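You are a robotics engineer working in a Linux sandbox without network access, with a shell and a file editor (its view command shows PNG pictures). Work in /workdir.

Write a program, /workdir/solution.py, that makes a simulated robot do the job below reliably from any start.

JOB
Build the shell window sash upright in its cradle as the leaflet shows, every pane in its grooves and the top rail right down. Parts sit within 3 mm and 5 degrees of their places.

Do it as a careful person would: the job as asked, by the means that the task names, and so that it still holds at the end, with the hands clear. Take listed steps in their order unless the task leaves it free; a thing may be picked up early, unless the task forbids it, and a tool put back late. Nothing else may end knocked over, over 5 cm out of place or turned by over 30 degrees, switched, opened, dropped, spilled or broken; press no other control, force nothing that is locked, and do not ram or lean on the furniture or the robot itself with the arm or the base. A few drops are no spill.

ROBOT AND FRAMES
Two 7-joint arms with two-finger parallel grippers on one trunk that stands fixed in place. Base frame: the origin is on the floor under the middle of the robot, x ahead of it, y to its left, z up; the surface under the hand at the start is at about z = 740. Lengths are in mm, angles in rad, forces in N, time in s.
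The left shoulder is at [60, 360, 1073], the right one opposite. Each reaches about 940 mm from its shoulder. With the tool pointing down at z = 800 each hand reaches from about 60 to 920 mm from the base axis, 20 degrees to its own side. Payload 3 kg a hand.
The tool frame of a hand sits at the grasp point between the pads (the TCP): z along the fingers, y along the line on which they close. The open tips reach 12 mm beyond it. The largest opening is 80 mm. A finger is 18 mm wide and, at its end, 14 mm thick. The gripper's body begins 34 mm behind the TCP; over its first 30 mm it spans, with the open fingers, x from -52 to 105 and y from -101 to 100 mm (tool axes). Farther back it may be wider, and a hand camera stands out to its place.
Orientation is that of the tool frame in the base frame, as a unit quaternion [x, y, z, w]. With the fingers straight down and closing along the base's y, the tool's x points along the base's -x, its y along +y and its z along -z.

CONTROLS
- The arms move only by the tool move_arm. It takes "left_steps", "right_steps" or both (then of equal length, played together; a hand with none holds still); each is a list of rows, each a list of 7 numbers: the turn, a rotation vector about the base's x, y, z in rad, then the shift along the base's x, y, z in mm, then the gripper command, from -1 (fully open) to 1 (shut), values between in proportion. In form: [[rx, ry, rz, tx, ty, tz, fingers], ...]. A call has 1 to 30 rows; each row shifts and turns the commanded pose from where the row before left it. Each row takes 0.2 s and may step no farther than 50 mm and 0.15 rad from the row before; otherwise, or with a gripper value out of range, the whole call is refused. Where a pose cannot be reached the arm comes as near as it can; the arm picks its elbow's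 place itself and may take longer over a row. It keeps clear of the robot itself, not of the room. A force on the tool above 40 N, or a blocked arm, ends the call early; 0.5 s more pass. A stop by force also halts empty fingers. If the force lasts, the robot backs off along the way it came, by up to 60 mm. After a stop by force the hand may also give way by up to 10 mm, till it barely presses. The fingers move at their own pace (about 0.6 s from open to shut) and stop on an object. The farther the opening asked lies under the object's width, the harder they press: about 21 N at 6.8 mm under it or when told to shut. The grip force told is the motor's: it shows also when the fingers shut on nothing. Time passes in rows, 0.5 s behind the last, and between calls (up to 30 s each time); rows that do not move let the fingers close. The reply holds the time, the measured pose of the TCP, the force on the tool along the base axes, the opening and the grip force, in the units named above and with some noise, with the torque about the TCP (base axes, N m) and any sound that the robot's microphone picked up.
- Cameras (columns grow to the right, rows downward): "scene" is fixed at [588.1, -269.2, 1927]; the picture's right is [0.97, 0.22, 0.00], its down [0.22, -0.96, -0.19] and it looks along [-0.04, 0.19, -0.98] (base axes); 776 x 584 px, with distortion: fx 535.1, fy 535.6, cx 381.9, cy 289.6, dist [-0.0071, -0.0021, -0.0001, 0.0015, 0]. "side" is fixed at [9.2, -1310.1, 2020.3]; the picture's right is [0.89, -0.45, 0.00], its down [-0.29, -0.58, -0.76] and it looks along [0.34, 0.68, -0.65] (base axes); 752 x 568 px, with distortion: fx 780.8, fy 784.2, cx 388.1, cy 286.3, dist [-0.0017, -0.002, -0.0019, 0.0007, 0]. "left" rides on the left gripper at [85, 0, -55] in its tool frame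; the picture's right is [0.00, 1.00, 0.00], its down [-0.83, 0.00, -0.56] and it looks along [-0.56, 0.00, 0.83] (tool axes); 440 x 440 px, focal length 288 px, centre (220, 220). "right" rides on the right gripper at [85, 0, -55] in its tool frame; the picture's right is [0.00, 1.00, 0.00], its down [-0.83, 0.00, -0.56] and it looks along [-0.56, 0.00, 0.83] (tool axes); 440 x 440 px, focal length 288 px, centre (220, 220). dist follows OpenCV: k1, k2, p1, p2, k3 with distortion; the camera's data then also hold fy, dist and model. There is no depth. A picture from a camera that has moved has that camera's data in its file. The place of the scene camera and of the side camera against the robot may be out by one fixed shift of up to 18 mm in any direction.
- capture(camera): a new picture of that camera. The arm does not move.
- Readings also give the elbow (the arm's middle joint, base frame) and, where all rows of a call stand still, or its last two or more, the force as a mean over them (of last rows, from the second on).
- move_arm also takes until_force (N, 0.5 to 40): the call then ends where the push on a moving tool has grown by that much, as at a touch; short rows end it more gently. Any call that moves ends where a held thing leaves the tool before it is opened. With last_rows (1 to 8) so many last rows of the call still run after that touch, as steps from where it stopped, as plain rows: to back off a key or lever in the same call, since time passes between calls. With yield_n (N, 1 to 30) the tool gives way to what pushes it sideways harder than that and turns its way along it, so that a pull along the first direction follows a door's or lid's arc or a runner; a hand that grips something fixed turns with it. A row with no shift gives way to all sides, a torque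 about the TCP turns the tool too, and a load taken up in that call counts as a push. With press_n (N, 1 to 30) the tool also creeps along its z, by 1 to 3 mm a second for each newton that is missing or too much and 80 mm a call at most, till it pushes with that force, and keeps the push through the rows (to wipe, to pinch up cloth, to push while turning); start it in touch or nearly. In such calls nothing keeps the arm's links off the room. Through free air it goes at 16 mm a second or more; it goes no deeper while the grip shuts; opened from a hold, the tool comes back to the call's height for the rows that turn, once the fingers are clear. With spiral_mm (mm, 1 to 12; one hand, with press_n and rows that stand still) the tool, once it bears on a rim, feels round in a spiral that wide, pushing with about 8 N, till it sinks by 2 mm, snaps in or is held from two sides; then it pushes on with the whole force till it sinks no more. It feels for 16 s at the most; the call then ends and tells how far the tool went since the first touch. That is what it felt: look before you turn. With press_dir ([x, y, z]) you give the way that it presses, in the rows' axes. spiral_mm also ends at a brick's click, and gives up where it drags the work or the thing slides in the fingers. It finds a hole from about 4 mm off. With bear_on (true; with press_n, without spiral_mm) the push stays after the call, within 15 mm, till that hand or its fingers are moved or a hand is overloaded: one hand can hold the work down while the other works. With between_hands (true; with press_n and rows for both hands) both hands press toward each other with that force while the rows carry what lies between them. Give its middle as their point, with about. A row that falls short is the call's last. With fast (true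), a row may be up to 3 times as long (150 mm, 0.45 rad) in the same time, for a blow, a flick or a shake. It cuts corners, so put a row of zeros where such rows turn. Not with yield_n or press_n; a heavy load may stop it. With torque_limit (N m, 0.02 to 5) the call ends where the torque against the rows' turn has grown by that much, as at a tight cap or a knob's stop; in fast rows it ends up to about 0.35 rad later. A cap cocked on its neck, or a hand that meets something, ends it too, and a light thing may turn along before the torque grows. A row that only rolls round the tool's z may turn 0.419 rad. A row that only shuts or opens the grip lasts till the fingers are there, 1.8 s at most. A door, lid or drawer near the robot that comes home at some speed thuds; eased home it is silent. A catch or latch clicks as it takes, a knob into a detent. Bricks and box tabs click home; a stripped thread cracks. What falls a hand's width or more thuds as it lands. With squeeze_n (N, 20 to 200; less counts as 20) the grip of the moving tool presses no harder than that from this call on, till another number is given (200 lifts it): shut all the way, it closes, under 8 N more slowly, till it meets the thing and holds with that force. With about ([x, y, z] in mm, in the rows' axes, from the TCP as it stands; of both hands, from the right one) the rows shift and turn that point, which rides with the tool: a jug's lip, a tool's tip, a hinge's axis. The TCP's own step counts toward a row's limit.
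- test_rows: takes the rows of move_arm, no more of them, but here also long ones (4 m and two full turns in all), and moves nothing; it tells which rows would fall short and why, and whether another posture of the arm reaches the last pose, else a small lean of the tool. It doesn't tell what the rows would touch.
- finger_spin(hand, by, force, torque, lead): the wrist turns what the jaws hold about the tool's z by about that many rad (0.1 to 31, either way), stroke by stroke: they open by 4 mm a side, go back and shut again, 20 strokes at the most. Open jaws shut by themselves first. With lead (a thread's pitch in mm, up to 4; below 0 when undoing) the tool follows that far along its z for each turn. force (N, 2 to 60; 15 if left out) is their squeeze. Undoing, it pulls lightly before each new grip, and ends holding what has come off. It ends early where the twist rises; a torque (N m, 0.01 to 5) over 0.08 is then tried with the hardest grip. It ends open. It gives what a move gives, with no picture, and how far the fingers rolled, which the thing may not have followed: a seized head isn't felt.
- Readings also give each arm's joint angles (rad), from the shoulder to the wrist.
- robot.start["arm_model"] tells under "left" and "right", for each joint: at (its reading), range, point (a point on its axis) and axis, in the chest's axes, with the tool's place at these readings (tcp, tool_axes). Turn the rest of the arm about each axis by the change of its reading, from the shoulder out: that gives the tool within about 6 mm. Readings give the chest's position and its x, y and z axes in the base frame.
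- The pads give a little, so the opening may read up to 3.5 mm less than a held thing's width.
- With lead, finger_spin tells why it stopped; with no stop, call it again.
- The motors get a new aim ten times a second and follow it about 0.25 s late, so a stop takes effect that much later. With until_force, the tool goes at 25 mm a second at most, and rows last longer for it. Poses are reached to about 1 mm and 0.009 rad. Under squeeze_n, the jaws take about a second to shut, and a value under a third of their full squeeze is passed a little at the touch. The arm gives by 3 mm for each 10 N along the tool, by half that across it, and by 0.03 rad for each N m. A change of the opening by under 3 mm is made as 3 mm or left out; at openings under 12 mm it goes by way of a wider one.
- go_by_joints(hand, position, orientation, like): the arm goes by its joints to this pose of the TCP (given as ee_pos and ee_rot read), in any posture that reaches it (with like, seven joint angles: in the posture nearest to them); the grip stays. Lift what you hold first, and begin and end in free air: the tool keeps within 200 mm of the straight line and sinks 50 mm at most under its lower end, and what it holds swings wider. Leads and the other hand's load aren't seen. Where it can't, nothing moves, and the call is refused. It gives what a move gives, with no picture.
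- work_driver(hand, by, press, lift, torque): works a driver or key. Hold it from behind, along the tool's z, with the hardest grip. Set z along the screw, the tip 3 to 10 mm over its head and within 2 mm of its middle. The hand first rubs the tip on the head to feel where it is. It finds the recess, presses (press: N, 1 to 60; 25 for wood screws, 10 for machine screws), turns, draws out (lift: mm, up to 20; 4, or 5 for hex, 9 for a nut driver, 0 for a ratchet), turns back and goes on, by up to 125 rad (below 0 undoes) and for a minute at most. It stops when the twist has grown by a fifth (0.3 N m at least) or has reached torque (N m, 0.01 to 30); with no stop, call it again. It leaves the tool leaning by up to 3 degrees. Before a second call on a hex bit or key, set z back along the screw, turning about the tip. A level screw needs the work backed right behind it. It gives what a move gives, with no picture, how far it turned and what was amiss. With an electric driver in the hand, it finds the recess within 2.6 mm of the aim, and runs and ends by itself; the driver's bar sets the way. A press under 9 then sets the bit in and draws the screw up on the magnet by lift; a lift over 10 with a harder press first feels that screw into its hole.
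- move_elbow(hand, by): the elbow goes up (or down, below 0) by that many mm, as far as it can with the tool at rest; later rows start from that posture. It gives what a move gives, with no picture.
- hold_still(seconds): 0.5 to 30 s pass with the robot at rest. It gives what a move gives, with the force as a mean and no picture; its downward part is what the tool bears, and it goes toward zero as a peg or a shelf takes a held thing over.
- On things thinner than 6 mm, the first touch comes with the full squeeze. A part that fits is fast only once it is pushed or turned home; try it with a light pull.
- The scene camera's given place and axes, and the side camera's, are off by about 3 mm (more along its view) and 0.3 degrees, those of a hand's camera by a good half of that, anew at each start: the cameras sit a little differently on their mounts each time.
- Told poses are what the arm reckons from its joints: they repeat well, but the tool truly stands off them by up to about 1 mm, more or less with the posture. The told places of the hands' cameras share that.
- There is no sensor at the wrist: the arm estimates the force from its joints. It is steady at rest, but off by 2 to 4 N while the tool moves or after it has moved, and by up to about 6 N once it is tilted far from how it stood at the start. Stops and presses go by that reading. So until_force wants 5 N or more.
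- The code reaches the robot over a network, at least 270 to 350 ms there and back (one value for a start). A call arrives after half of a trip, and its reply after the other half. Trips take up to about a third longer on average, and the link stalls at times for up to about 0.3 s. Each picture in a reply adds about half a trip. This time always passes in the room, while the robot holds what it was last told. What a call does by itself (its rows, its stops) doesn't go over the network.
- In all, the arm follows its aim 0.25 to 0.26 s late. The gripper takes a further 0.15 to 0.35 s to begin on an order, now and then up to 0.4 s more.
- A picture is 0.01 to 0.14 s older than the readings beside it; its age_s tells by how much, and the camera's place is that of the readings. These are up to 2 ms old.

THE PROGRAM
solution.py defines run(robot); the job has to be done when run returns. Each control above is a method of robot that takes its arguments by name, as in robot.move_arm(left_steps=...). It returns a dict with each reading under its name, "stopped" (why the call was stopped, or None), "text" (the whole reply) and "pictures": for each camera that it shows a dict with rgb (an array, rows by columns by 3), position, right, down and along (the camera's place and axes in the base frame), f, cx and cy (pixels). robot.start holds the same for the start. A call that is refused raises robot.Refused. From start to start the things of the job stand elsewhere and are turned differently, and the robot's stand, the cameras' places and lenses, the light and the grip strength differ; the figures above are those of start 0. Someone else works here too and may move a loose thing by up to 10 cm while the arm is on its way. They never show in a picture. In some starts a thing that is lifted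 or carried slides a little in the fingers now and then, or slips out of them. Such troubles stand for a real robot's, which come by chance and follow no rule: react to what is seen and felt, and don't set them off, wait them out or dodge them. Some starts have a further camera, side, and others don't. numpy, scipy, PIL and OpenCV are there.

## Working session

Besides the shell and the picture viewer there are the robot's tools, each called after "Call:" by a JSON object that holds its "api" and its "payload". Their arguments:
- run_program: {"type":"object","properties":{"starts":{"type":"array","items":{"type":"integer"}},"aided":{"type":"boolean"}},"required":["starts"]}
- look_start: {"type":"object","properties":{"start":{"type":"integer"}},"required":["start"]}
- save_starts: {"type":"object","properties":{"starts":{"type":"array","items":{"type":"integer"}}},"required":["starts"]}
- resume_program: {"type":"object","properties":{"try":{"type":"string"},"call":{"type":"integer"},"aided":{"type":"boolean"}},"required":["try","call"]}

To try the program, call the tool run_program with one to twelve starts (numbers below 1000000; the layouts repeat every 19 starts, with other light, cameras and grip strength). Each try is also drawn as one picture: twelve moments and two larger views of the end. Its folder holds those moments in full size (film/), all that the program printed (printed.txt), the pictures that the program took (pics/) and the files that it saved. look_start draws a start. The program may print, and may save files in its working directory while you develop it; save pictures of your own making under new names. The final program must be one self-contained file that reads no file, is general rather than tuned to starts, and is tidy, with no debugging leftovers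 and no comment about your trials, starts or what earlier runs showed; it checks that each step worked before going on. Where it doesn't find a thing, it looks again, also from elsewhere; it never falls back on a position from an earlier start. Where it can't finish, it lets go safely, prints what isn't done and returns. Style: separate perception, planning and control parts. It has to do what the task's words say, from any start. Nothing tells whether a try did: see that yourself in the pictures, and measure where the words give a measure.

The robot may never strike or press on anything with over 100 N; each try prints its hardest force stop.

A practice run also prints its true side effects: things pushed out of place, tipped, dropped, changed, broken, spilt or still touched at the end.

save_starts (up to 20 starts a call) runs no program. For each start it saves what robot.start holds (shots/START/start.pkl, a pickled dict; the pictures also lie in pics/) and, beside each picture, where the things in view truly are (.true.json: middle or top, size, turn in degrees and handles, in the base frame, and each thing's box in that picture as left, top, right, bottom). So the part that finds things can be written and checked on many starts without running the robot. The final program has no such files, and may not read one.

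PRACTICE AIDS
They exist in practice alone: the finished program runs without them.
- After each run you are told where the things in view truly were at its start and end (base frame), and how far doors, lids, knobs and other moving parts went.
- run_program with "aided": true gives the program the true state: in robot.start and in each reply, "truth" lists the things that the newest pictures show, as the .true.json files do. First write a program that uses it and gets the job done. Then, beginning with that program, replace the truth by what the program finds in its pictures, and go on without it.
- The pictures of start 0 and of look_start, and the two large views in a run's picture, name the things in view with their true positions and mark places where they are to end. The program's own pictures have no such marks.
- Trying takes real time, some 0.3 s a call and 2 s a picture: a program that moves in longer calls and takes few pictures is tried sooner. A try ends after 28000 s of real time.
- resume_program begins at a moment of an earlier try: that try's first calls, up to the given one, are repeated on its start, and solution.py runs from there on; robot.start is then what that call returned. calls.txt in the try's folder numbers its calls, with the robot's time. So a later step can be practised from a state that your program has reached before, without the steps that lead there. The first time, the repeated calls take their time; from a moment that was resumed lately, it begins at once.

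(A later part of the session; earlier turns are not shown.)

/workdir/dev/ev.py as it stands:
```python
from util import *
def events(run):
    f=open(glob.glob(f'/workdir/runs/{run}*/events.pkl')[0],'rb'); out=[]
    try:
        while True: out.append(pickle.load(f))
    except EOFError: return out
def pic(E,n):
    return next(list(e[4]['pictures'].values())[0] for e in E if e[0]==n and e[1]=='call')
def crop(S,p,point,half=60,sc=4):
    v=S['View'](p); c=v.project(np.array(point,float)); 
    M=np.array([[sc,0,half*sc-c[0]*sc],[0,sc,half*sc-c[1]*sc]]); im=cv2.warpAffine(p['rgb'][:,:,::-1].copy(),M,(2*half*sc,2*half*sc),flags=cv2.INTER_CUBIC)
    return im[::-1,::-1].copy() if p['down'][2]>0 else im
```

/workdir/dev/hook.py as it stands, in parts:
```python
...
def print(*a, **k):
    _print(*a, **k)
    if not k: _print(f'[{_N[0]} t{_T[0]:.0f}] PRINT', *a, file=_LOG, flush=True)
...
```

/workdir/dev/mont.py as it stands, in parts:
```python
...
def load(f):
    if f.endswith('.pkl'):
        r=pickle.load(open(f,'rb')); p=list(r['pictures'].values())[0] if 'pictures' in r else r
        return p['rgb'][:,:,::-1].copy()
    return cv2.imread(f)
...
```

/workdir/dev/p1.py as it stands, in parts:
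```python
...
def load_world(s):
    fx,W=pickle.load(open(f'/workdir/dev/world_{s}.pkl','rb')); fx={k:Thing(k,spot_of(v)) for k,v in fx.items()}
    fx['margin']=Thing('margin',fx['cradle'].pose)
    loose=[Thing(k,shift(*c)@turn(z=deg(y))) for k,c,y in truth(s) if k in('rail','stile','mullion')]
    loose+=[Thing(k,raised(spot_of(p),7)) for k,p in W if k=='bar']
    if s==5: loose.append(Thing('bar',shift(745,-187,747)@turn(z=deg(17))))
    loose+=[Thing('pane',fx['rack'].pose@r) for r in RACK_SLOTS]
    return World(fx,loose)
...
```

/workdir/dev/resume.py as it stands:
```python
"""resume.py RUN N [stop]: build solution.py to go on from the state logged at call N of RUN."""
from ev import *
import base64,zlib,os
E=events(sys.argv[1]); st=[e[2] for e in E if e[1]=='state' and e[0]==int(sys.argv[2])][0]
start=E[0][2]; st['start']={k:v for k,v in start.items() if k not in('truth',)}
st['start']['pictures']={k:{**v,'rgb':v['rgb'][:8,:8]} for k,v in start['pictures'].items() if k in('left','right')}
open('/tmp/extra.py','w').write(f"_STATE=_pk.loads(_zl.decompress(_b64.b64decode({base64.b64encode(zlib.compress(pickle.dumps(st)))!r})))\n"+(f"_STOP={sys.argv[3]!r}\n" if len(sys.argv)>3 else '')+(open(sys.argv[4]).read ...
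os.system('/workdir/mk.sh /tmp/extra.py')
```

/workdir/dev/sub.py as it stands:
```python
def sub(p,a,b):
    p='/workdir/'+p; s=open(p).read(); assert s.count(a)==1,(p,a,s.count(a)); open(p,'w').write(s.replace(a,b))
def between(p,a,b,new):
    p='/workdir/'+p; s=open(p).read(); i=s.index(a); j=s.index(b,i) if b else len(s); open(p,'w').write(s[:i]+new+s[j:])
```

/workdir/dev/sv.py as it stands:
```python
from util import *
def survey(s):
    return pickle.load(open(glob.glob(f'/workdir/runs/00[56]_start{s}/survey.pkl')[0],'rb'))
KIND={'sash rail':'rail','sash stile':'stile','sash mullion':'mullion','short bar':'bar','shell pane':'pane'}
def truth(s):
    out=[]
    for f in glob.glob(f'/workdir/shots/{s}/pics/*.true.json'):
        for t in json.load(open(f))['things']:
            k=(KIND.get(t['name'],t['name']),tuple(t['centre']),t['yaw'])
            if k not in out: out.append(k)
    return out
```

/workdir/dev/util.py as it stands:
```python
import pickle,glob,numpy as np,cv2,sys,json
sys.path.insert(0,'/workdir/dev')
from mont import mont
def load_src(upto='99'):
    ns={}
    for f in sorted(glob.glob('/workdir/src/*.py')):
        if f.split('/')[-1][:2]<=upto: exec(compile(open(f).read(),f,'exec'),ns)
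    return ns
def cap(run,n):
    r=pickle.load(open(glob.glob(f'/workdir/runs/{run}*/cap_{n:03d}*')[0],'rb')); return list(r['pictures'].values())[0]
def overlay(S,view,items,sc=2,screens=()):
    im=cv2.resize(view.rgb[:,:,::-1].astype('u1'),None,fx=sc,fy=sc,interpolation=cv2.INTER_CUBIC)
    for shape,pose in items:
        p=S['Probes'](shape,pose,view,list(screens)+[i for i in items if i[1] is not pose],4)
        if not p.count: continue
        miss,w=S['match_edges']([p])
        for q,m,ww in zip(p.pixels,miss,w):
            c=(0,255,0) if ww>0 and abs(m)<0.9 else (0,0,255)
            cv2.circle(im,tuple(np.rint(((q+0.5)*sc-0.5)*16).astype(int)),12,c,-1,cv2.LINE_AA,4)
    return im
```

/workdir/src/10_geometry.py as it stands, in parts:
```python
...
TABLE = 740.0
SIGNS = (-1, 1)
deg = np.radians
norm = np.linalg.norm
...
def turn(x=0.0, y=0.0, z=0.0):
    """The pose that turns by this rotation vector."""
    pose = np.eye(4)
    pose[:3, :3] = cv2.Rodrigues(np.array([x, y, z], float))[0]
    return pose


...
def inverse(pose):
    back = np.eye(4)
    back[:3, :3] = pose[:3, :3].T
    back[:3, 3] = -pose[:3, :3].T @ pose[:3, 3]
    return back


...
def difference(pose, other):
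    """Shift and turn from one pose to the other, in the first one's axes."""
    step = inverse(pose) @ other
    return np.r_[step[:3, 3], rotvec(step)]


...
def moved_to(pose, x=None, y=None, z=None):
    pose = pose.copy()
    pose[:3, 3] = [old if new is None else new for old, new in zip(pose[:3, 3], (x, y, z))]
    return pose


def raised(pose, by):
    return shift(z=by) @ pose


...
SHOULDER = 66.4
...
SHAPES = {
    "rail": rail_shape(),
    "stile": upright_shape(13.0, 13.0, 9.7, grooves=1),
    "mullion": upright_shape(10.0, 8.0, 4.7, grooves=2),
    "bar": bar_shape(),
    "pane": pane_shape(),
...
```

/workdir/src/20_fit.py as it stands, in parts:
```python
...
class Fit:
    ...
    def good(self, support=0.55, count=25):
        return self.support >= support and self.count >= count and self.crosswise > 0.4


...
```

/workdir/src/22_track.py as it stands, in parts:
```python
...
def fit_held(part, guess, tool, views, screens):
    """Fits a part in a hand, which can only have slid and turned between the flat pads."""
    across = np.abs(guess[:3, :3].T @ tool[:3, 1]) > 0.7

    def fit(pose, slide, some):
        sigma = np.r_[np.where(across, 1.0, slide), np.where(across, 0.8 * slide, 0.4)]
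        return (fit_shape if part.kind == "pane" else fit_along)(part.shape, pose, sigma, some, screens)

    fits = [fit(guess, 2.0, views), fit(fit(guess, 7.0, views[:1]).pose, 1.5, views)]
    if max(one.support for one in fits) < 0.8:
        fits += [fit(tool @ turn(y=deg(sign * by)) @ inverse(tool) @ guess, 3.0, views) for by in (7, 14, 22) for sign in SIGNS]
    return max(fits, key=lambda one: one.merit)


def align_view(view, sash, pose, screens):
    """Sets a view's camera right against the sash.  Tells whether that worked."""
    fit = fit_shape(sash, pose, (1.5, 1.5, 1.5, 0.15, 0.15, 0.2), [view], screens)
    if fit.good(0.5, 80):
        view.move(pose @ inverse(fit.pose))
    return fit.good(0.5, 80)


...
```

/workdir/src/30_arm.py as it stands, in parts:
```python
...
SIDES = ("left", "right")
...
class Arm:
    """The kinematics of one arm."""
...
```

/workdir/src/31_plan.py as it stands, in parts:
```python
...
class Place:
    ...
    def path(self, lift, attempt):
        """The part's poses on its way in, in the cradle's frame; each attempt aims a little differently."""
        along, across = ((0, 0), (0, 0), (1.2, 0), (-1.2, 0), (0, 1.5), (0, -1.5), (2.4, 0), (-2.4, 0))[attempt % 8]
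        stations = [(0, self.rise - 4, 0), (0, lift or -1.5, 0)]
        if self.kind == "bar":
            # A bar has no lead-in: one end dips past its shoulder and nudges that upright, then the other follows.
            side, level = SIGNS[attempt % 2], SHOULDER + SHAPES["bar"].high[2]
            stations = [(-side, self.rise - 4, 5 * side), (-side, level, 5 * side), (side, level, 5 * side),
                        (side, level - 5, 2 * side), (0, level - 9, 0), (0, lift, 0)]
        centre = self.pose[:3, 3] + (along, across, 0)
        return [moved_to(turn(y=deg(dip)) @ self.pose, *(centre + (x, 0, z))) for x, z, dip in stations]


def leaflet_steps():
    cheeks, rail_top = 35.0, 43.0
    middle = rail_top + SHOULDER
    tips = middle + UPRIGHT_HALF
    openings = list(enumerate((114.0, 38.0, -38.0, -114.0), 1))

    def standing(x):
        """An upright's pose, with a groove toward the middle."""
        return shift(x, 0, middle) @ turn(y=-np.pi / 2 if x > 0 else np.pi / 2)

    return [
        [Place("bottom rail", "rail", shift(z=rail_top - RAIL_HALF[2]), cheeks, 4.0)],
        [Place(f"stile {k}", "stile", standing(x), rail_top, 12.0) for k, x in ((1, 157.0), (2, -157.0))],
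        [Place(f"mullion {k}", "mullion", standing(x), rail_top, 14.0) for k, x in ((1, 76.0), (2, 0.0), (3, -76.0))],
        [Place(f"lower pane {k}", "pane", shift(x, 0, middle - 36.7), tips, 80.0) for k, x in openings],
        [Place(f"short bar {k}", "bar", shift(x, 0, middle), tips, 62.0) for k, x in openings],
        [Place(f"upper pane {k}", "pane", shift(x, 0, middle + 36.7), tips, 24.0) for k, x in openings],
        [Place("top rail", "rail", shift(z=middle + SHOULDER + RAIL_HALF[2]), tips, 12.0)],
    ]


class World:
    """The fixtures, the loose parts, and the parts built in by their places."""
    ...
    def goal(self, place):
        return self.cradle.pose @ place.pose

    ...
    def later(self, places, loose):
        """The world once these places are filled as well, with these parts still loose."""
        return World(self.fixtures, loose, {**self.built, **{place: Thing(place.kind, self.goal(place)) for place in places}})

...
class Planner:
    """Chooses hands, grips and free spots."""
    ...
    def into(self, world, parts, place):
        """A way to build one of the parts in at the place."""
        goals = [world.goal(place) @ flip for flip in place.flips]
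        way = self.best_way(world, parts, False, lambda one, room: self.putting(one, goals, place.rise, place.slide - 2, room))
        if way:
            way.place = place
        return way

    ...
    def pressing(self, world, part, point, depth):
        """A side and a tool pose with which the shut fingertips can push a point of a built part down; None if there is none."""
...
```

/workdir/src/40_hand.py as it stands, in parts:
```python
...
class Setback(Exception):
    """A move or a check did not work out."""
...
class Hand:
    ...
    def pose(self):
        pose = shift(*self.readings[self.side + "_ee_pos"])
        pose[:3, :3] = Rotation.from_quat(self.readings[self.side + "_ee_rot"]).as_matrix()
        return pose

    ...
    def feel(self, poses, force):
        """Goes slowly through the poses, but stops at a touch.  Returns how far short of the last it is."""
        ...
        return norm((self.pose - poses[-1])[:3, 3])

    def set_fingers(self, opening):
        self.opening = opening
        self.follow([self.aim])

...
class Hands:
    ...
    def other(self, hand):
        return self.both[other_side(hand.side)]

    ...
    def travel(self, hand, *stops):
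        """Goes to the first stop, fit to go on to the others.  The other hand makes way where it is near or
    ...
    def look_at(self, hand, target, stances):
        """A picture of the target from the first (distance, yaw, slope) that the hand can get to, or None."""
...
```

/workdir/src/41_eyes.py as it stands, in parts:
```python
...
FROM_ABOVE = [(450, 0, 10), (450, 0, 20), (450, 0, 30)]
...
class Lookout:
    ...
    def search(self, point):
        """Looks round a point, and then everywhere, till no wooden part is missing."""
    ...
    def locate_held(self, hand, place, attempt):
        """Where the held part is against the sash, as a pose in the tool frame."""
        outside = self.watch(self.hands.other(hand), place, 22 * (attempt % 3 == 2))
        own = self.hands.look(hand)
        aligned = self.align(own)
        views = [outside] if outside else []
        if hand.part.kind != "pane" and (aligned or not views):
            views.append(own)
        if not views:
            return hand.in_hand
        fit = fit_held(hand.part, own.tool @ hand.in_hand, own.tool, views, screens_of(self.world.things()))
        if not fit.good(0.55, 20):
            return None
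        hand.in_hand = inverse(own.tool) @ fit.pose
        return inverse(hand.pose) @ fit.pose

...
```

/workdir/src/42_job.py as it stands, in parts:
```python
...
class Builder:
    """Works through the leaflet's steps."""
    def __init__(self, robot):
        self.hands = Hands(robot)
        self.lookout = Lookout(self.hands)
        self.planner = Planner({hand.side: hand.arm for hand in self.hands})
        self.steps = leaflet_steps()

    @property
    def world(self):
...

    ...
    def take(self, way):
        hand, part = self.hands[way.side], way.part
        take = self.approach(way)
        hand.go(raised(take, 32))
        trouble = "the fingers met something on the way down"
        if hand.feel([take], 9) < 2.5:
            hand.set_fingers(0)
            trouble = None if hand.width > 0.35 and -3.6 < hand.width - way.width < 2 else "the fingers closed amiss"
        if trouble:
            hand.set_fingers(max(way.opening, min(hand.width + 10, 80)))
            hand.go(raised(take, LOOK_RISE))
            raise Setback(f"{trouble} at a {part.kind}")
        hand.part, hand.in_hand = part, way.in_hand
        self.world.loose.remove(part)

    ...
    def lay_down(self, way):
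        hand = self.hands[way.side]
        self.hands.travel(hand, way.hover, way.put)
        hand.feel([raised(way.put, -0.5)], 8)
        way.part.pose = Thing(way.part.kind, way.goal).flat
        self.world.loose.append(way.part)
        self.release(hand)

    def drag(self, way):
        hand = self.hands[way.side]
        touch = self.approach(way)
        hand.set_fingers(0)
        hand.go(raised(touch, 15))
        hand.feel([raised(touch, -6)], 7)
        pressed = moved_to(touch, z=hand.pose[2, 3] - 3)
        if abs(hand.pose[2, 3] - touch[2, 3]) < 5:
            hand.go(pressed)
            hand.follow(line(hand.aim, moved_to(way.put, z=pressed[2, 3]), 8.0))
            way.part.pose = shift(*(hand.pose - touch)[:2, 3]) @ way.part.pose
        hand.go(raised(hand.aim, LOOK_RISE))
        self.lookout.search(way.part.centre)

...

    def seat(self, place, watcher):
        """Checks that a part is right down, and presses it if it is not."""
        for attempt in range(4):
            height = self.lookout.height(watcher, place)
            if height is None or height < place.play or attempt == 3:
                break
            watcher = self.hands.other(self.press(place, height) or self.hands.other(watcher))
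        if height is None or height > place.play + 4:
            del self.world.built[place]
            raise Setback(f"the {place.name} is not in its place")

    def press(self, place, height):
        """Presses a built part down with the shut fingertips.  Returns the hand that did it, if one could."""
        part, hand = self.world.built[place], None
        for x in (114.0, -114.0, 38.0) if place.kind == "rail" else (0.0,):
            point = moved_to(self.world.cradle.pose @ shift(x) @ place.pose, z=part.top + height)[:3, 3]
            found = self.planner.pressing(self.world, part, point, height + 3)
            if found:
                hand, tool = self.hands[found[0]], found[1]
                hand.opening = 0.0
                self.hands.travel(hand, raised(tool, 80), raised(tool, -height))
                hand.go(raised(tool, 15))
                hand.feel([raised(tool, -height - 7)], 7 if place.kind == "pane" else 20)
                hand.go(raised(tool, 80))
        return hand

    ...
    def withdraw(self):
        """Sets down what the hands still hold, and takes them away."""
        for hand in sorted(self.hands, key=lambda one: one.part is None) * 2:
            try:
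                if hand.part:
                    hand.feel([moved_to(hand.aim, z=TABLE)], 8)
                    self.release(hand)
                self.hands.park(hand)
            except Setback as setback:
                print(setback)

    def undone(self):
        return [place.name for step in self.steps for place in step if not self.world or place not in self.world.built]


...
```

View /workdir/v/a.png

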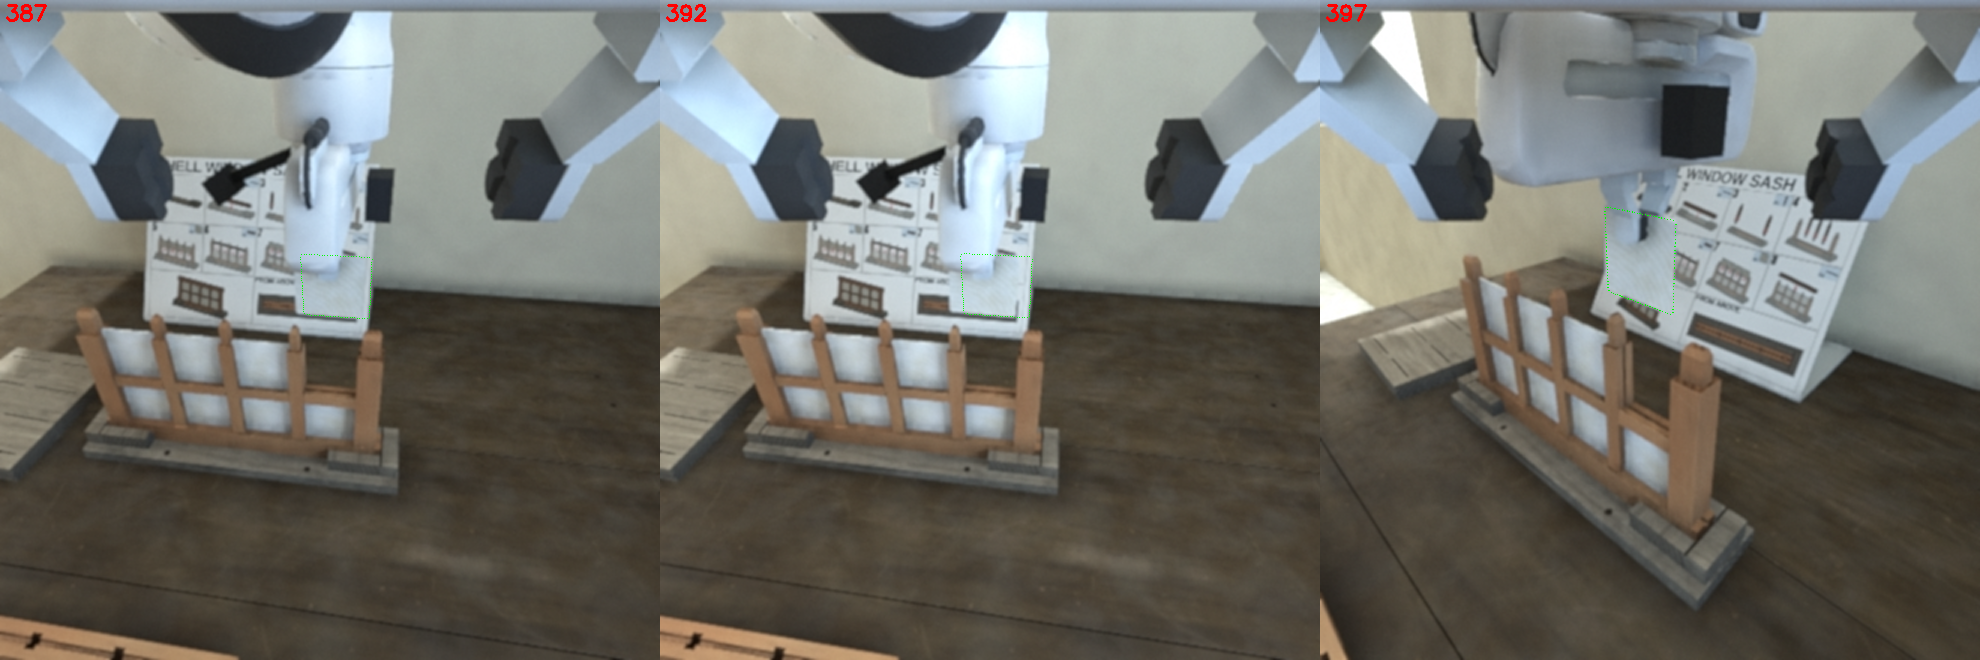

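```bash
cd /workdir/dev; cat > q5.py <<'E'
from ev import *
import re,os
S=load_src(); globals().update(S); np.set_printoptions(precision=1,suppress=True,linewidth=200); A=[]
for run in sorted(os.path.basename(p) for p in glob.glob('/workdir/runs/01[01]*')):
    E=events(run); L=open(f'/workdir/runs/{run}/log.txt').read(); F={}
    for e in E:
        if e[1]=='fit' and e[3]=='pane' and e[2] in('fit','fit_held'): F.setdefault(e[0],[]).append(e)
    for n,f in F.items():
        a,b=f[0],f[2]; da,db=(difference(a[4],x[5]) for x in(a,b)); m=re.search(rf'\[{n+1} t\d+\]  feel 12 \[(.*?)\]',L); z=m and float(m.group(1).split()[2])
        A.append(np.r_[da[[0,2]],np.degrees(da[4]),a[7]])
        if norm((da-db)[:3])>1.5 or not m or z>5 or norm(da[:3])>3 or a[7]<.65: print(run[4:],n,'near',da[[0,2]],f'{np.degrees(da[4]):.1f} {a[7]:.2f}','wide',db[[0,2]],f'{np.degrees(db[4]):.1f} {b[7]:.2f}','->',z)
A=np.array(A); print(len(A)); print(np.percentile(A,(1,10,50,90,99),axis=0).round(2).tolist())
E
python q5.py
```

```text
start39 334 near [-0.7 -0.5] 0.4 0.63 wide [-1.  -0.4] 1.5 0.69 -> 1.3
start47 376 near [-2.2  0.1] 0.2 0.64 wide [-2.7  0. ] 0.6 0.68 -> 0.5
start49 388 near [ 1.3 -0.5] 0.0 0.70 wide [-5.6 -0.5] 0.9 0.69 -> 89.8
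start49 393 near [ 0.7 -0.7] 0.0 0.53 wide [-5.7 -0.8] 0.5 0.63 -> 89.3
start49 398 near [-1.7  0.3] 0.3 0.39 wide [12.1  0.6] 0.0 0.50 -> None
start49 401 near [-0.4  0.1] -0.2 0.32 wide [13.1  0.4] -0.6 0.76 -> 0.3
start50 210 near [ 0.2 -0.7] 0.1 0.65 wide [ 0.2 -0.8] 0.2 0.68 -> -0.2
start52 424 near [ 0.8 -0.6] -0.3 0.91 wide [  1.2 -18.5] 0.2 0.72 -> 0.6
start53 349 near [ 1.3 -0.1] -0.1 0.63 wide [ 1.4 -0.2] -0.2 0.65 -> 1.2
start56 390 near [ 2.2 -0.1] -0.1 0.67 wide [-9.2 -0. ] 2.3 0.47 -> 0.4
start67 185 near [0.2 0.3] 0.2 0.45 wide [ 0.2 -6.6] 0.2 0.82 -> -0.1
138
[[-2.67, -1.6, -0.42, 0.41], [-1.86, -0.96, -0.21, 0.69], [-0.43, -0.32, 0.03, 0.85], [1.05, 0.24, 0.32, 0.94], [1.92, 0.58, 0.54, 0.98]]
```

```bash
cd /workdir/dev; cat > e.py <<'E'
from sub import *
p='src/22_track.py'
between(p,'    fits = [fit(guess, 2.0, views)','def align_view','''    near = fit(guess, 2.0, views)
    fits = [near, fit(fit(guess, 7.0, views[:1]).pose, 1.5, views)]
    if max(one.support for one in fits) < 0.8:
        fits += [fit(tool @ turn(y=deg(sign * by)) @ inverse(tool) @ guess, 3.0, views) for by in (7, 14, 22) for sign in SIGNS]
    # A pane's outline is faint against the leaflet, so it takes more to believe that it has slid.
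    return max(fits, key=lambda one: one.merit * (1.2 if one is near and part.kind == "pane" else 1.0))


''')
p='src/41_eyes.py'
sub(p,'''        hand.in_hand = inverse(own.tool) @ fit.pose
''','''        if fit.good(0.75, 20):
            hand.in_hand = inverse(own.tool) @ fit.pose
''')
p='src/31_plan.py'
between(p,'''            # A bar has no lead-in''','''        centre = self.pose''','''            # A bar has no lead-in: one end dips past its shoulder and nudges that upright, then the other follows.
            side, level = SIGNS[(attempt + 1) % 2], SHOULDER + SHAPES["bar"].high[2]
            dipped, nudged = (-0.7 * side, level - 1.5, 8 * side), (1.7 * side, level - 1.5, 8 * side)
            stations = [(dipped[0], self.rise - 4, 8 * side), dipped, dipped, nudged, nudged,
                        (nudged[0], level - 8, 3 * side), (0, max(level - 12, lift), 0), (0, lift, 0)]
''')
sub(p,'tips, 62.0)','tips, 65.0)')
p='src/40_hand.py'
sub(p,'''    def set_fingers(self''','''    def touch(self, pose, force):
        """Feels its way to one pose.  The force is only estimated, so a touch counts when it is felt twice in one place."""
        short = np.inf
        for _ in range(6):
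            before, short = short, self.feel([pose], force)
            if min(short, before - short) < 2:
                break
        return short

    def set_fingers(self''')
p='src/42_job.py'
sub(p,'hand.feel([take], 9)','hand.touch(take, 9)')
sub(p,'hand.feel([raised(way.put, -0.5)], 8)','hand.touch(raised(way.put, -0.5), 8)')
sub(p,'hand.feel([raised(touch, -6)], 7)','hand.touch(raised(touch, -6), 7)')
sub(p,'hand.feel([raised(tool, -height - 7)], 7 if','hand.touch(raised(tool, -height - 7), 7 if')
sub(p,'hand.feel([moved_to(hand.aim, z=TABLE)], 8)','hand.touch(moved_to(hand.aim, z=TABLE), 8)')
E
python e.py; cd ..; grep -h -B3 -A8 PRESS runs/011_start49/log.txt runs/010_start46/log.txt| grep -v "fit\|watch" | cut -c1-140; for s in 50 57 67; do grep -h -B3 -A3 "PRINT the .* slipped" runs/011_start$s/log.txt | grep -v " fit " | cut -c1-330; done
```

```text
[299 t782]  height short bar 3 2.0
[299 t782] PRESS short bar 3 2.0
[300 t782]  height short bar 3 1.1
[300 t782] == aside bar to [441.8 -50.4 747. ] left from [857.6 298.  747. ] tilt 20 cost 4.7 lift 0.0 open 46 cpu 69 wall 1320
[304 t797] move_arm {'until_force': 9} stopped in row 7 (left hand): the force on the tool changed by as much as was asked; the commanded po
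[304 t797]  feel 9 [ 0.  -0.3  4.7] [-0.2 -0.2 -0.1] F [-0.1, -1.4, 0.0]
[306 t800] PRINT the fingers met something on the way down at a bar
--
[261 t706]  height short bar 2 2.0
[261 t706] PRESS short bar 2 2.0
[264 t711]  height short bar 2 2.0
[264 t711] PRESS short bar 2 2.0
[267 t717]  height short bar 2 2.0
[267 t717] PRESS short bar 2 2.0
[270 t722]  height short bar 2 2.0
[270 t722] == short bar 3 left from [799.  332.2 747. ] tilt 0 cost 14.3 lift 54.0 open 46 cpu 63 wall 871
[120 t322]  feel 9 [ 0.1 -0.2  0.1] [ 0.  -0.3  0. ] F [0.0, 0.8, 0.4]
[121 t324]  fingers 19.6 39.6
[125 t344] move_arm {} stopped in row 3 (right hand): the held thing left the tool; the commanded pose is now the measured one
[125 t344] PRINT the mullion slipped out of the right hand
[127 t348] stock rack[740. 414. 740.] mullion[ 666. -305.  748.] mullion[ 783. -290.  748.] bar[409. -41. 747.] rail[493.  51. 754.] bar[787. 267. 747.] bar[423.  50. 747.] bar[388. 155. 747.] mullion[ 725. -367.  748.] missing []
[127 t348] == mullion 1 right from [ 666.4 -304.6  748.2] tilt 45 cost 4.3 lift 0.0 open 34 cpu 52 wall 508
--
[162 t445]  feel 9 [-0.2  0.1 -0.5] [ 0.2  0.  -0.1] F [0.3, -0.3, 0.2]
[163 t447]  fingers 19.6 39.9
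[164 t450] move_arm {} heard: thud|stopped in row 11 (right hand): the held thing left the tool; the commanded pose is now the measured one
[164 t450] PRINT the mullion slipped out of the right hand
[167 t459] stock rack[740. 414. 740.] bar[409. -41. 747.] rail[493.  50. 754.] bar[787. 267. 747.] bar[423.  50. 747.] bar[388. 155. 747.] mullion[ 762. -273.  748.] missing []
[167 t459] == mullion 3 right from [ 762.2 -272.6  748. ] tilt 45 cost 5.0 lift 10.0 open 46 cpu 60 wall 700
[127 t344]  feel 9 [-0.2 -0.1 -0.7] [-0.1 -0.3 -0.1] F [0.3, -2.0, 0.1]
[128 t346]  fingers 19.5 39.5
[129 t350] move_arm {} stopped in row 16 (right hand): the held thing left the tool; the commanded pose is now the measured one
[129 t350] PRINT the mullion slipped out of the right hand
[132 t360] stock rack[508. 350. 740.] bar[749. 381. 747.] bar[736. 222. 747.] bar[772.  39. 748.] bar[ 776. -225.  746.] rail[337. 175. 754.] mullion[ 511. -348.  748.] missing []
[132 t360] == mullion 3 right from [ 511.  -348.3  748. ] tilt 45 cost 5.1 lift 10.0 open 46 cpu 49 wall 574
--
[264 t719]  feel 9 [0.3 0.1 0.5] [-0.1 -0.   0.3] F [0.2, 0.1, -0.2]
[265 t721]  fingers 19.5 38.3
[267 t731] move_arm {} heard: thud|stopped in row 27 (left hand): the held thing left the tool; the commanded pose is now the measured one
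[267 t731] PRINT the bar slipped out of the left hand
[272 t744] stock rack[506. 350. 740.] rail[337. 175. 754.] bar[493. -20. 750.]p-0r90 missing []
[88 t252]  feel 9 [-0.1  0.1  0.1] [-0.2  0.2 -0.3] F [0.8, -3.6, 3.8]
[89 t254]  fingers 19.6 22.0
[92 t265] move_arm {} stopped in row 4 (right hand): the held thing left the tool; the commanded pose is now the measured one
[92 t265] PRINT the mullion slipped out of the right hand
[94 t270] stock rack[744. 267. 740.] mullion[ 684. -411.  748.] mullion[ 899. -354.  748.] bar[ 852. -476.  747.] bar[ 798. -466.  747.] bar[ 744. -261.  747.] rail[458. -65. 754.] bar[ 388. -135.  747.] mullion[ 735. -425.  748.] missing []
[94 t270] == aside mullion to [ 562.8 -450.1  748. ] right from [ 684.5 -410.9  748.2] tilt 10 cost 4.0 lift 0.0 open 34 cpu 45 wall 404
```

```bash
cd /workdir/dev; awk '/^\[(27[0-9]|28[0-9]|29[0-9]|30[0-9]) /' ../runs/011_start57/log.txt | grep -v "watch\|align\|fit_held\|check_rack" | cut -c1-170 | head -30; cat > q6.py <<'E'
from p1 import *
for s in (0,5,9):
    st=pickle.load(open(f'/workdir/shots/{s}/start.pkl','rb')); P=Planner({h:Arm(st,h) for h in SIDES}); w=load_world(s); w=World(w.fixtures,w.panes); out=[]
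    for step in leaflet_steps():
        for p in step:
            w=w.later([p],w.loose); part=w.built[p]
            for h in (3,20):
                t=time.time(); f=P.pressing(w,part,moved_to(w.goal(p),z=part.top+h)[:3,3],h+3)
                out.append((p.name[0]+p.name[-1]+':' if h==3 else '')+(f'{f[0][0]}{np.degrees(np.arccos(-f[1][2,2])):.0f}' if f else '-'))
    print(s,*out)
E
python q6.py
```

```text
[272 t744]  fit inspect bar v1 0.97/0.85/0.74/100 [ 0.8  1.2 -0. ] [ 0.  -0.  -0.2] 
[272 t744] stock rack[506. 350. 740.] rail[337. 175. 754.] bar[493. -20. 750.]p-0r90 missing []
[272 t744] == aside bar to [442.2   0.1 750.9] right from [493.1 -20.2 750. ] tilt 10 cost 7.9 lift 4.0 open 80 cpu 69 wall 1239
[275 t757]  fit find_again bar v1 0.91/0.97/0.59/265 [1.4 0.2 0.1] [ 0.  -0.   0.1] 
[277 t761]  feel 9 [0.  0.8 0.5] [-0.1  0.   0.2] F [-0.6, -2.1, 1.3]
[278 t763]  fingers 64.4 39.1
[281 t776]  feel 8 [0.1 0.1 0.4] [-0.2 -0.   0. ] F [-0.8, 1.5, 0.8]
[283 t778] == short bar 4 left from [442.2   0.1 747. ] tilt 0 cost 14.3 lift 54.0 open 46 cpu 70 wall 1297
[287 t791]  fit find_again bar v1 0.55/0.72/0.39/191 [-2.1 -0.8 -0.1] [0. 0. 9.] 
[287 t791]  fit find_again bar v1 0.50/0.68/0.34/180 [-0.5 -0.1 -0. ] [-0.   0.   0.2] 
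[287 t791]  fit find_again bar v1 0.52/0.58/0.37/188 [-0.9 -0.2 -0. ] [ 0.  -0.   0.1] 
[287 t791]  fit find_again bar v1 0.45/0.47/0.30/184 [-1.6 -0.2 -0. ] [ 0.  -0.   0.2] 
[287 t791]  fit find_again bar v1 0.46/0.47/0.34/189 [ 2.5  0.4 -0. ] [0.  0.  0.1] 
[287 t791] PRINT a bar was not where it had been
[289 t794] stock rack[506. 350. 740.] rail[337. 174. 754.] bar[440.  -8. 747.] missing []
[289 t794] == short bar 4 left from [440.2  -8.5 747. ] tilt 0 cost 14.4 lift 54.0 open 46 cpu 71 wall 1322
[293 t812]  fit find_again bar v1 0.95/0.97/0.77/190 [ 1.3  0.5 -0.1] [-0.   0.  -0.1] 
[295 t816]  feel 9 [0.5 0.  0.2] [-0.   0.1  0.3] F [0.9, 0.8, -0.3]
[296 t818]  fingers 19.5 38.9
[301 t835]  feel 12 [-0.1 -0.3 -0.3] [-0.3 -0.  -0.2] F [1.8, 1.6, 0.0]
[304 t838]  fit height_by_edges bar v1 0.75/0.62/0.48/76 [-0.1 -0.  -2.1] [-0.2 -0.   0. ] 
[304 t838]  height short bar 4 -0.0
[304 t838] == upper pane 1 left from [545.6 316.4 779. ] tilt 0 cost 0.1 lift 0.0 open 26 cpu 73 wall 1423
[308 t853]  fit find_again sash v1 0.82/0.99/0.69/382 [ 6.3  1.1 -0.1] [ 0.1  0.1 -0. ] 
[308 t853]  fit find_again sash v1 0.83/0.99/0.69/376 [-0.3 -1.  -0.2] [ 0.1  0.1 -0. ] 
[308 t853]  fit find_again sash v1 0.83/0.99/0.70/375 [-7.  -3.1 -0.3] [ 0.1  0.1 -0. ] 
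0 bl:l0 l0 s1:l0 l0 s2:r0 r0 m1:l0 l0 m2:l0 l0 m3:r0 r0 l1:- - l2:- - l3:- - l4:- - s1:- - s2:- - s3:- - s4:- - u1:l0 l0 u2:l0 l0 u3:r0 r0 u4:r0 r0 tl:- -
5 bl:r0 r0 s1:l0 l0 s2:r0 r0 m1:r0 r0 m2:r0 r0 m3:r0 r0 l1:- - l2:- - l3:- - l4:- - s1:- - s2:- - s3:- - s4:- - u1:r0 r0 u2:r0 r0 u3:r0 r0 u4:r0 r0 tl:- -
9 bl:l0 l0 s1:l0 l0 s2:r0 r0 m1:l0 l0 m2:l0 l0 m3:r0 r0 l1:- - l2:- - l3:- - l4:- - s1:- - s2:- - s3:- - s4:- - u1:l0 l0 u2:l0 l0 u3:l0 l0 u4:r0 r0 tl:- -
```

```bash
cd /workdir/dev; cat > e.py <<'E'
from sub import *
p='src/42_job.py'
between(p,'    def seat(self','    def press(self','''    def seat(self, place, watcher):
        """Checks that a part is right down, and presses it if it is not.  Where no finger gets at it,
        the parts that follow push it down."""
        height = self.lookout.height(watcher, place)
        for _ in range(3):
            hand = height is not None and height >= place.play and self.press(place, height)
            if hand:
                height = self.lookout.height(self.hands.other(hand), place)
            else:
                break
        if height is None:
            del self.world.built[place]
            raise Setback(f"the {place.name} is not in its place")
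        self.standing_high = [place] * int(height > place.play + 1)

''')
sub(p,'''        self.steps = leaflet_steps()
''','''        self.steps = leaflet_steps()
        self.standing_high = []
''')
sub(p,'''        return [place.name for step in self.steps for place in step if not self.world or place not in self.world.built]''','''        empty = [place for step in self.steps for place in step if not self.world or place not in self.world.built]
        return [place.name for place in self.standing_high + empty]''')
E
python e.py; python - <<'E'
import json,glob
f=sorted(glob.glob('/workdir/shots/14/pics/*.true.json'))[0]; T=json.load(open(f))['things']
print([t for t in T if 'pane' in t['name']][:1])
import glob
for f in glob.glob('/workdir/shots/14/pics/*scene.true.json'): print([t for t in json.load(open(f))['things'] if 'pane' in t['name']][:1])
E
cat > xp.py <<'E'
def _pane(robot_truth, near):
    c = [t for t in robot_truth if 'pane' in t['name'] and t['centre'][2] < 770]
    return c
def _exp(s, steps):
    w = s.world; place = s.steps[5][0]
    for spot in ((520, -380, 980), (720, -330, 900), (480, 150, 1000)):
        way = s.planner.into(w, w.panes, place); hand = s.hands[way.side]
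        s.take(way)
        s.hands.travel(hand, moved_to(way.hover, spot[0], max(spot[1], -380), spot[2]))
        hand.part = None; hand.set_fingers(30); hand.set_fingers(80)
        s.hands.look_at(hand, (*spot[:2], TABLE), FROM_ABOVE)
        print([(t['centre'], t['yaw'], t.get('size')) for t in _TRUTH[0] if 'pane' in t['name'] and t['centre'][2] < 775])
    raise _Done
Builder.fill = _exp
E
python resume.py 011_start52 297 zzz xp.py
```

```text
[{'name': 'shell pane', 'centre': [556.0, 395.0, 779.0], 'size': [66.0, 66.0, 1.0], 'yaw': -116.0, 'tilt': 88, 'foot_top_z': [746.0, 812.0], 'box': [349, 170, 418, 220]}]
[{'name': 'shell pane', 'centre': [556.0, 395.0, 779.0], 'size': [66.0, 66.0, 1.0], 'yaw': -116.0, 'tilt': 88, 'foot_top_z': [746.0, 812.0], 'box': [524, 438, 540, 472]}]
2139 solution.py
```

Call:
{"api": "resume_program", "payload": {"try": "011_start52", "call": 297, "aided": true}}

```text
start 52: the program ran to its end; ended at 848 s after 14 calls; force stops 0; side effects: sash pane on the floor; picture: runs/014_start52/film.png
truly, at the start (base frame, mm): sash rail middle [557.0, -63.0, 754.0], turned -95.0 degrees; sash rail middle [738.0, -83.0, 754.0], turned -91.0 degrees; sash stile middle [725.0, -436.0, 753.0], turned 87.0 degrees; sash mullion middle [867.0, -369.0, 748.0], turned 80.0 degrees; sash mullion middle [360.0, -237.0, 748.0], turned -90.0 degrees; sash mullion middle [800.0, -343.0, 748.0], turned -85.0 degrees; sash stile middle [534.0, -499.0, 753.0], turned 119.0 degrees; shell pane middle [556.0, 395.0, 779.0], turned -116.0 degrees; shell pane middle [517.0, 316.0, 779.0], turned -116.0 degrees; shell pane middle [607.0, 370.0, 779.0], turned -116.0 degrees; shell pane middle [567.0, 291.0, 779.0], turned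 -116.0 degrees; shell pane middle [657.0, 345.0, 779.0], turned -116.0 degrees; shell pane middle [618.0, 266.0, 779.0], turned -116.0 degrees; shell pane middle [707.0, 320.0, 779.0], turned -116.0 degrees; shell pane middle [668.0, 242.0, 779.0], turned -116.0 degrees; short bar middle [866.0, 264.0, 747.0], turned -140.0 degrees
truly, at the end (base frame, mm): sash rail middle [423.0, -49.0, 754.0], turned -90.0 degrees; sash rail middle [633.0, -50.0, 769.0], turned -90.0 degrees; sash stile middle [633.0, -207.0, 849.0], turned -90.0 degrees; sash mullion middle [633.0, -126.0, 849.0], turned 151.0 degrees; sash mullion middle [633.0, 26.0, 849.0], turned 7.0 degrees; sash mullion middle [633.0, -50.0, 849.0], turned 9.0 degrees; sash stile middle [633.0, 107.0, 849.0], turned 85.0 degrees; shell pane middle [633.0, -12.0, 812.0], turned 90.0 degrees; shell pane middle [634.0, 64.0, 812.0], turned 90.0 degrees; shell pane middle [633.0, -164.0, 812.0], turned -90.0 degrees; shell pane middle [633.0, -88.0, 812.0], turned 90.0 degrees; shell pane middle [657.0, 345.0, 779.0], turned -116.0 degrees; shell pane middle [618.0, 266.0, 779.0], turned -116.0 degrees; shell pane middle [707.0, 320.0, 779.0], turned -116.0 degrees; shell pane middle [336.0, 12.0, 1.0], turned -142.0 degrees; short bar middle [866.0, 264.0, 747.0], turned -140.0 degrees
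Giving up: no clear route for the left hand
Not done: short bar 3, short bar 4, upper pane 1, upper pane 2, upper pane 3, upper pane 4, top rail
```

```bash
cd /workdir && ls && wc -l src/*.py && cat mk.sh && ls dev && ls -d runs/* 2>/dev/null | tail -5; ls | head -50
```

```text
__pycache__
dev
mk.sh
pics
runs
shots
solution.py
src
src_v1
start0
v
   19 src/00_head.py
  321 src/10_geometry.py
  217 src/20_fit.py
  220 src/21_find.py
   90 src/22_track.py
  222 src/30_arm.py
  360 src/31_plan.py
  195 src/40_hand.py
  175 src/41_eyes.py
  219 src/42_job.py
 2038 total
#!/bin/bash
cd /workdir; cat src/*.py > solution.py
if [ "$1" != final ]; then cat dev/hook.py >> solution.py; fi
if [ -n "$1" ] && [ "$1" != final ]; then cat "$1" >> solution.py; fi
python -m py_compile solution.py && wc -l solution.py
a.txt
a1.py
b.txt
ba.py
base.py
c1.py
c2.py
ch.py
col.py
col2.py
collect.py
draw.py
e.py
ev.py
f1.py
f2.py
fing.npy
h1.py
h2.py
h3.py
h4.py
h5.py
hook.py
ik1.py
k1.py
k2.py
k3.py
leaf.py
lg.sh
meas.py
mont.py
mount0_right.npy
o0.txt
o1.py
o1.txt
p1.py
p2.py
p3.py
pv.py
q.py
q2.py
q3.py
q4.py
q5.py
q6.py
r1.py
r2.py
r3.py
r4.py
r5.py
replay.py
resume.py
sub.py
surveys.py
sv.py
t1.py
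t2.py
t3.py
util.py
world_0.pkl
world_1.pkl
world_10.pkl
world_11.pkl
world_12.pkl
world_13.pkl
world_14.pkl
world_15.pkl
world_16.pkl
world_17.pkl
world_18.pkl
world_2.pkl
world_3.pkl
world_4.pkl
world_5.pkl
world_6.pkl
world_7.pkl
world_8.pkl
world_9.pkl
x1.py
x2.py
x3.py
x4.py
xp.py
runs/011_start57
runs/011_start67
runs/012_start52
runs/013_start52
runs/014_start52
__pycache__
dev
mk.sh
pics
runs
shots
solution.py
src
src_v1
start0
v
```

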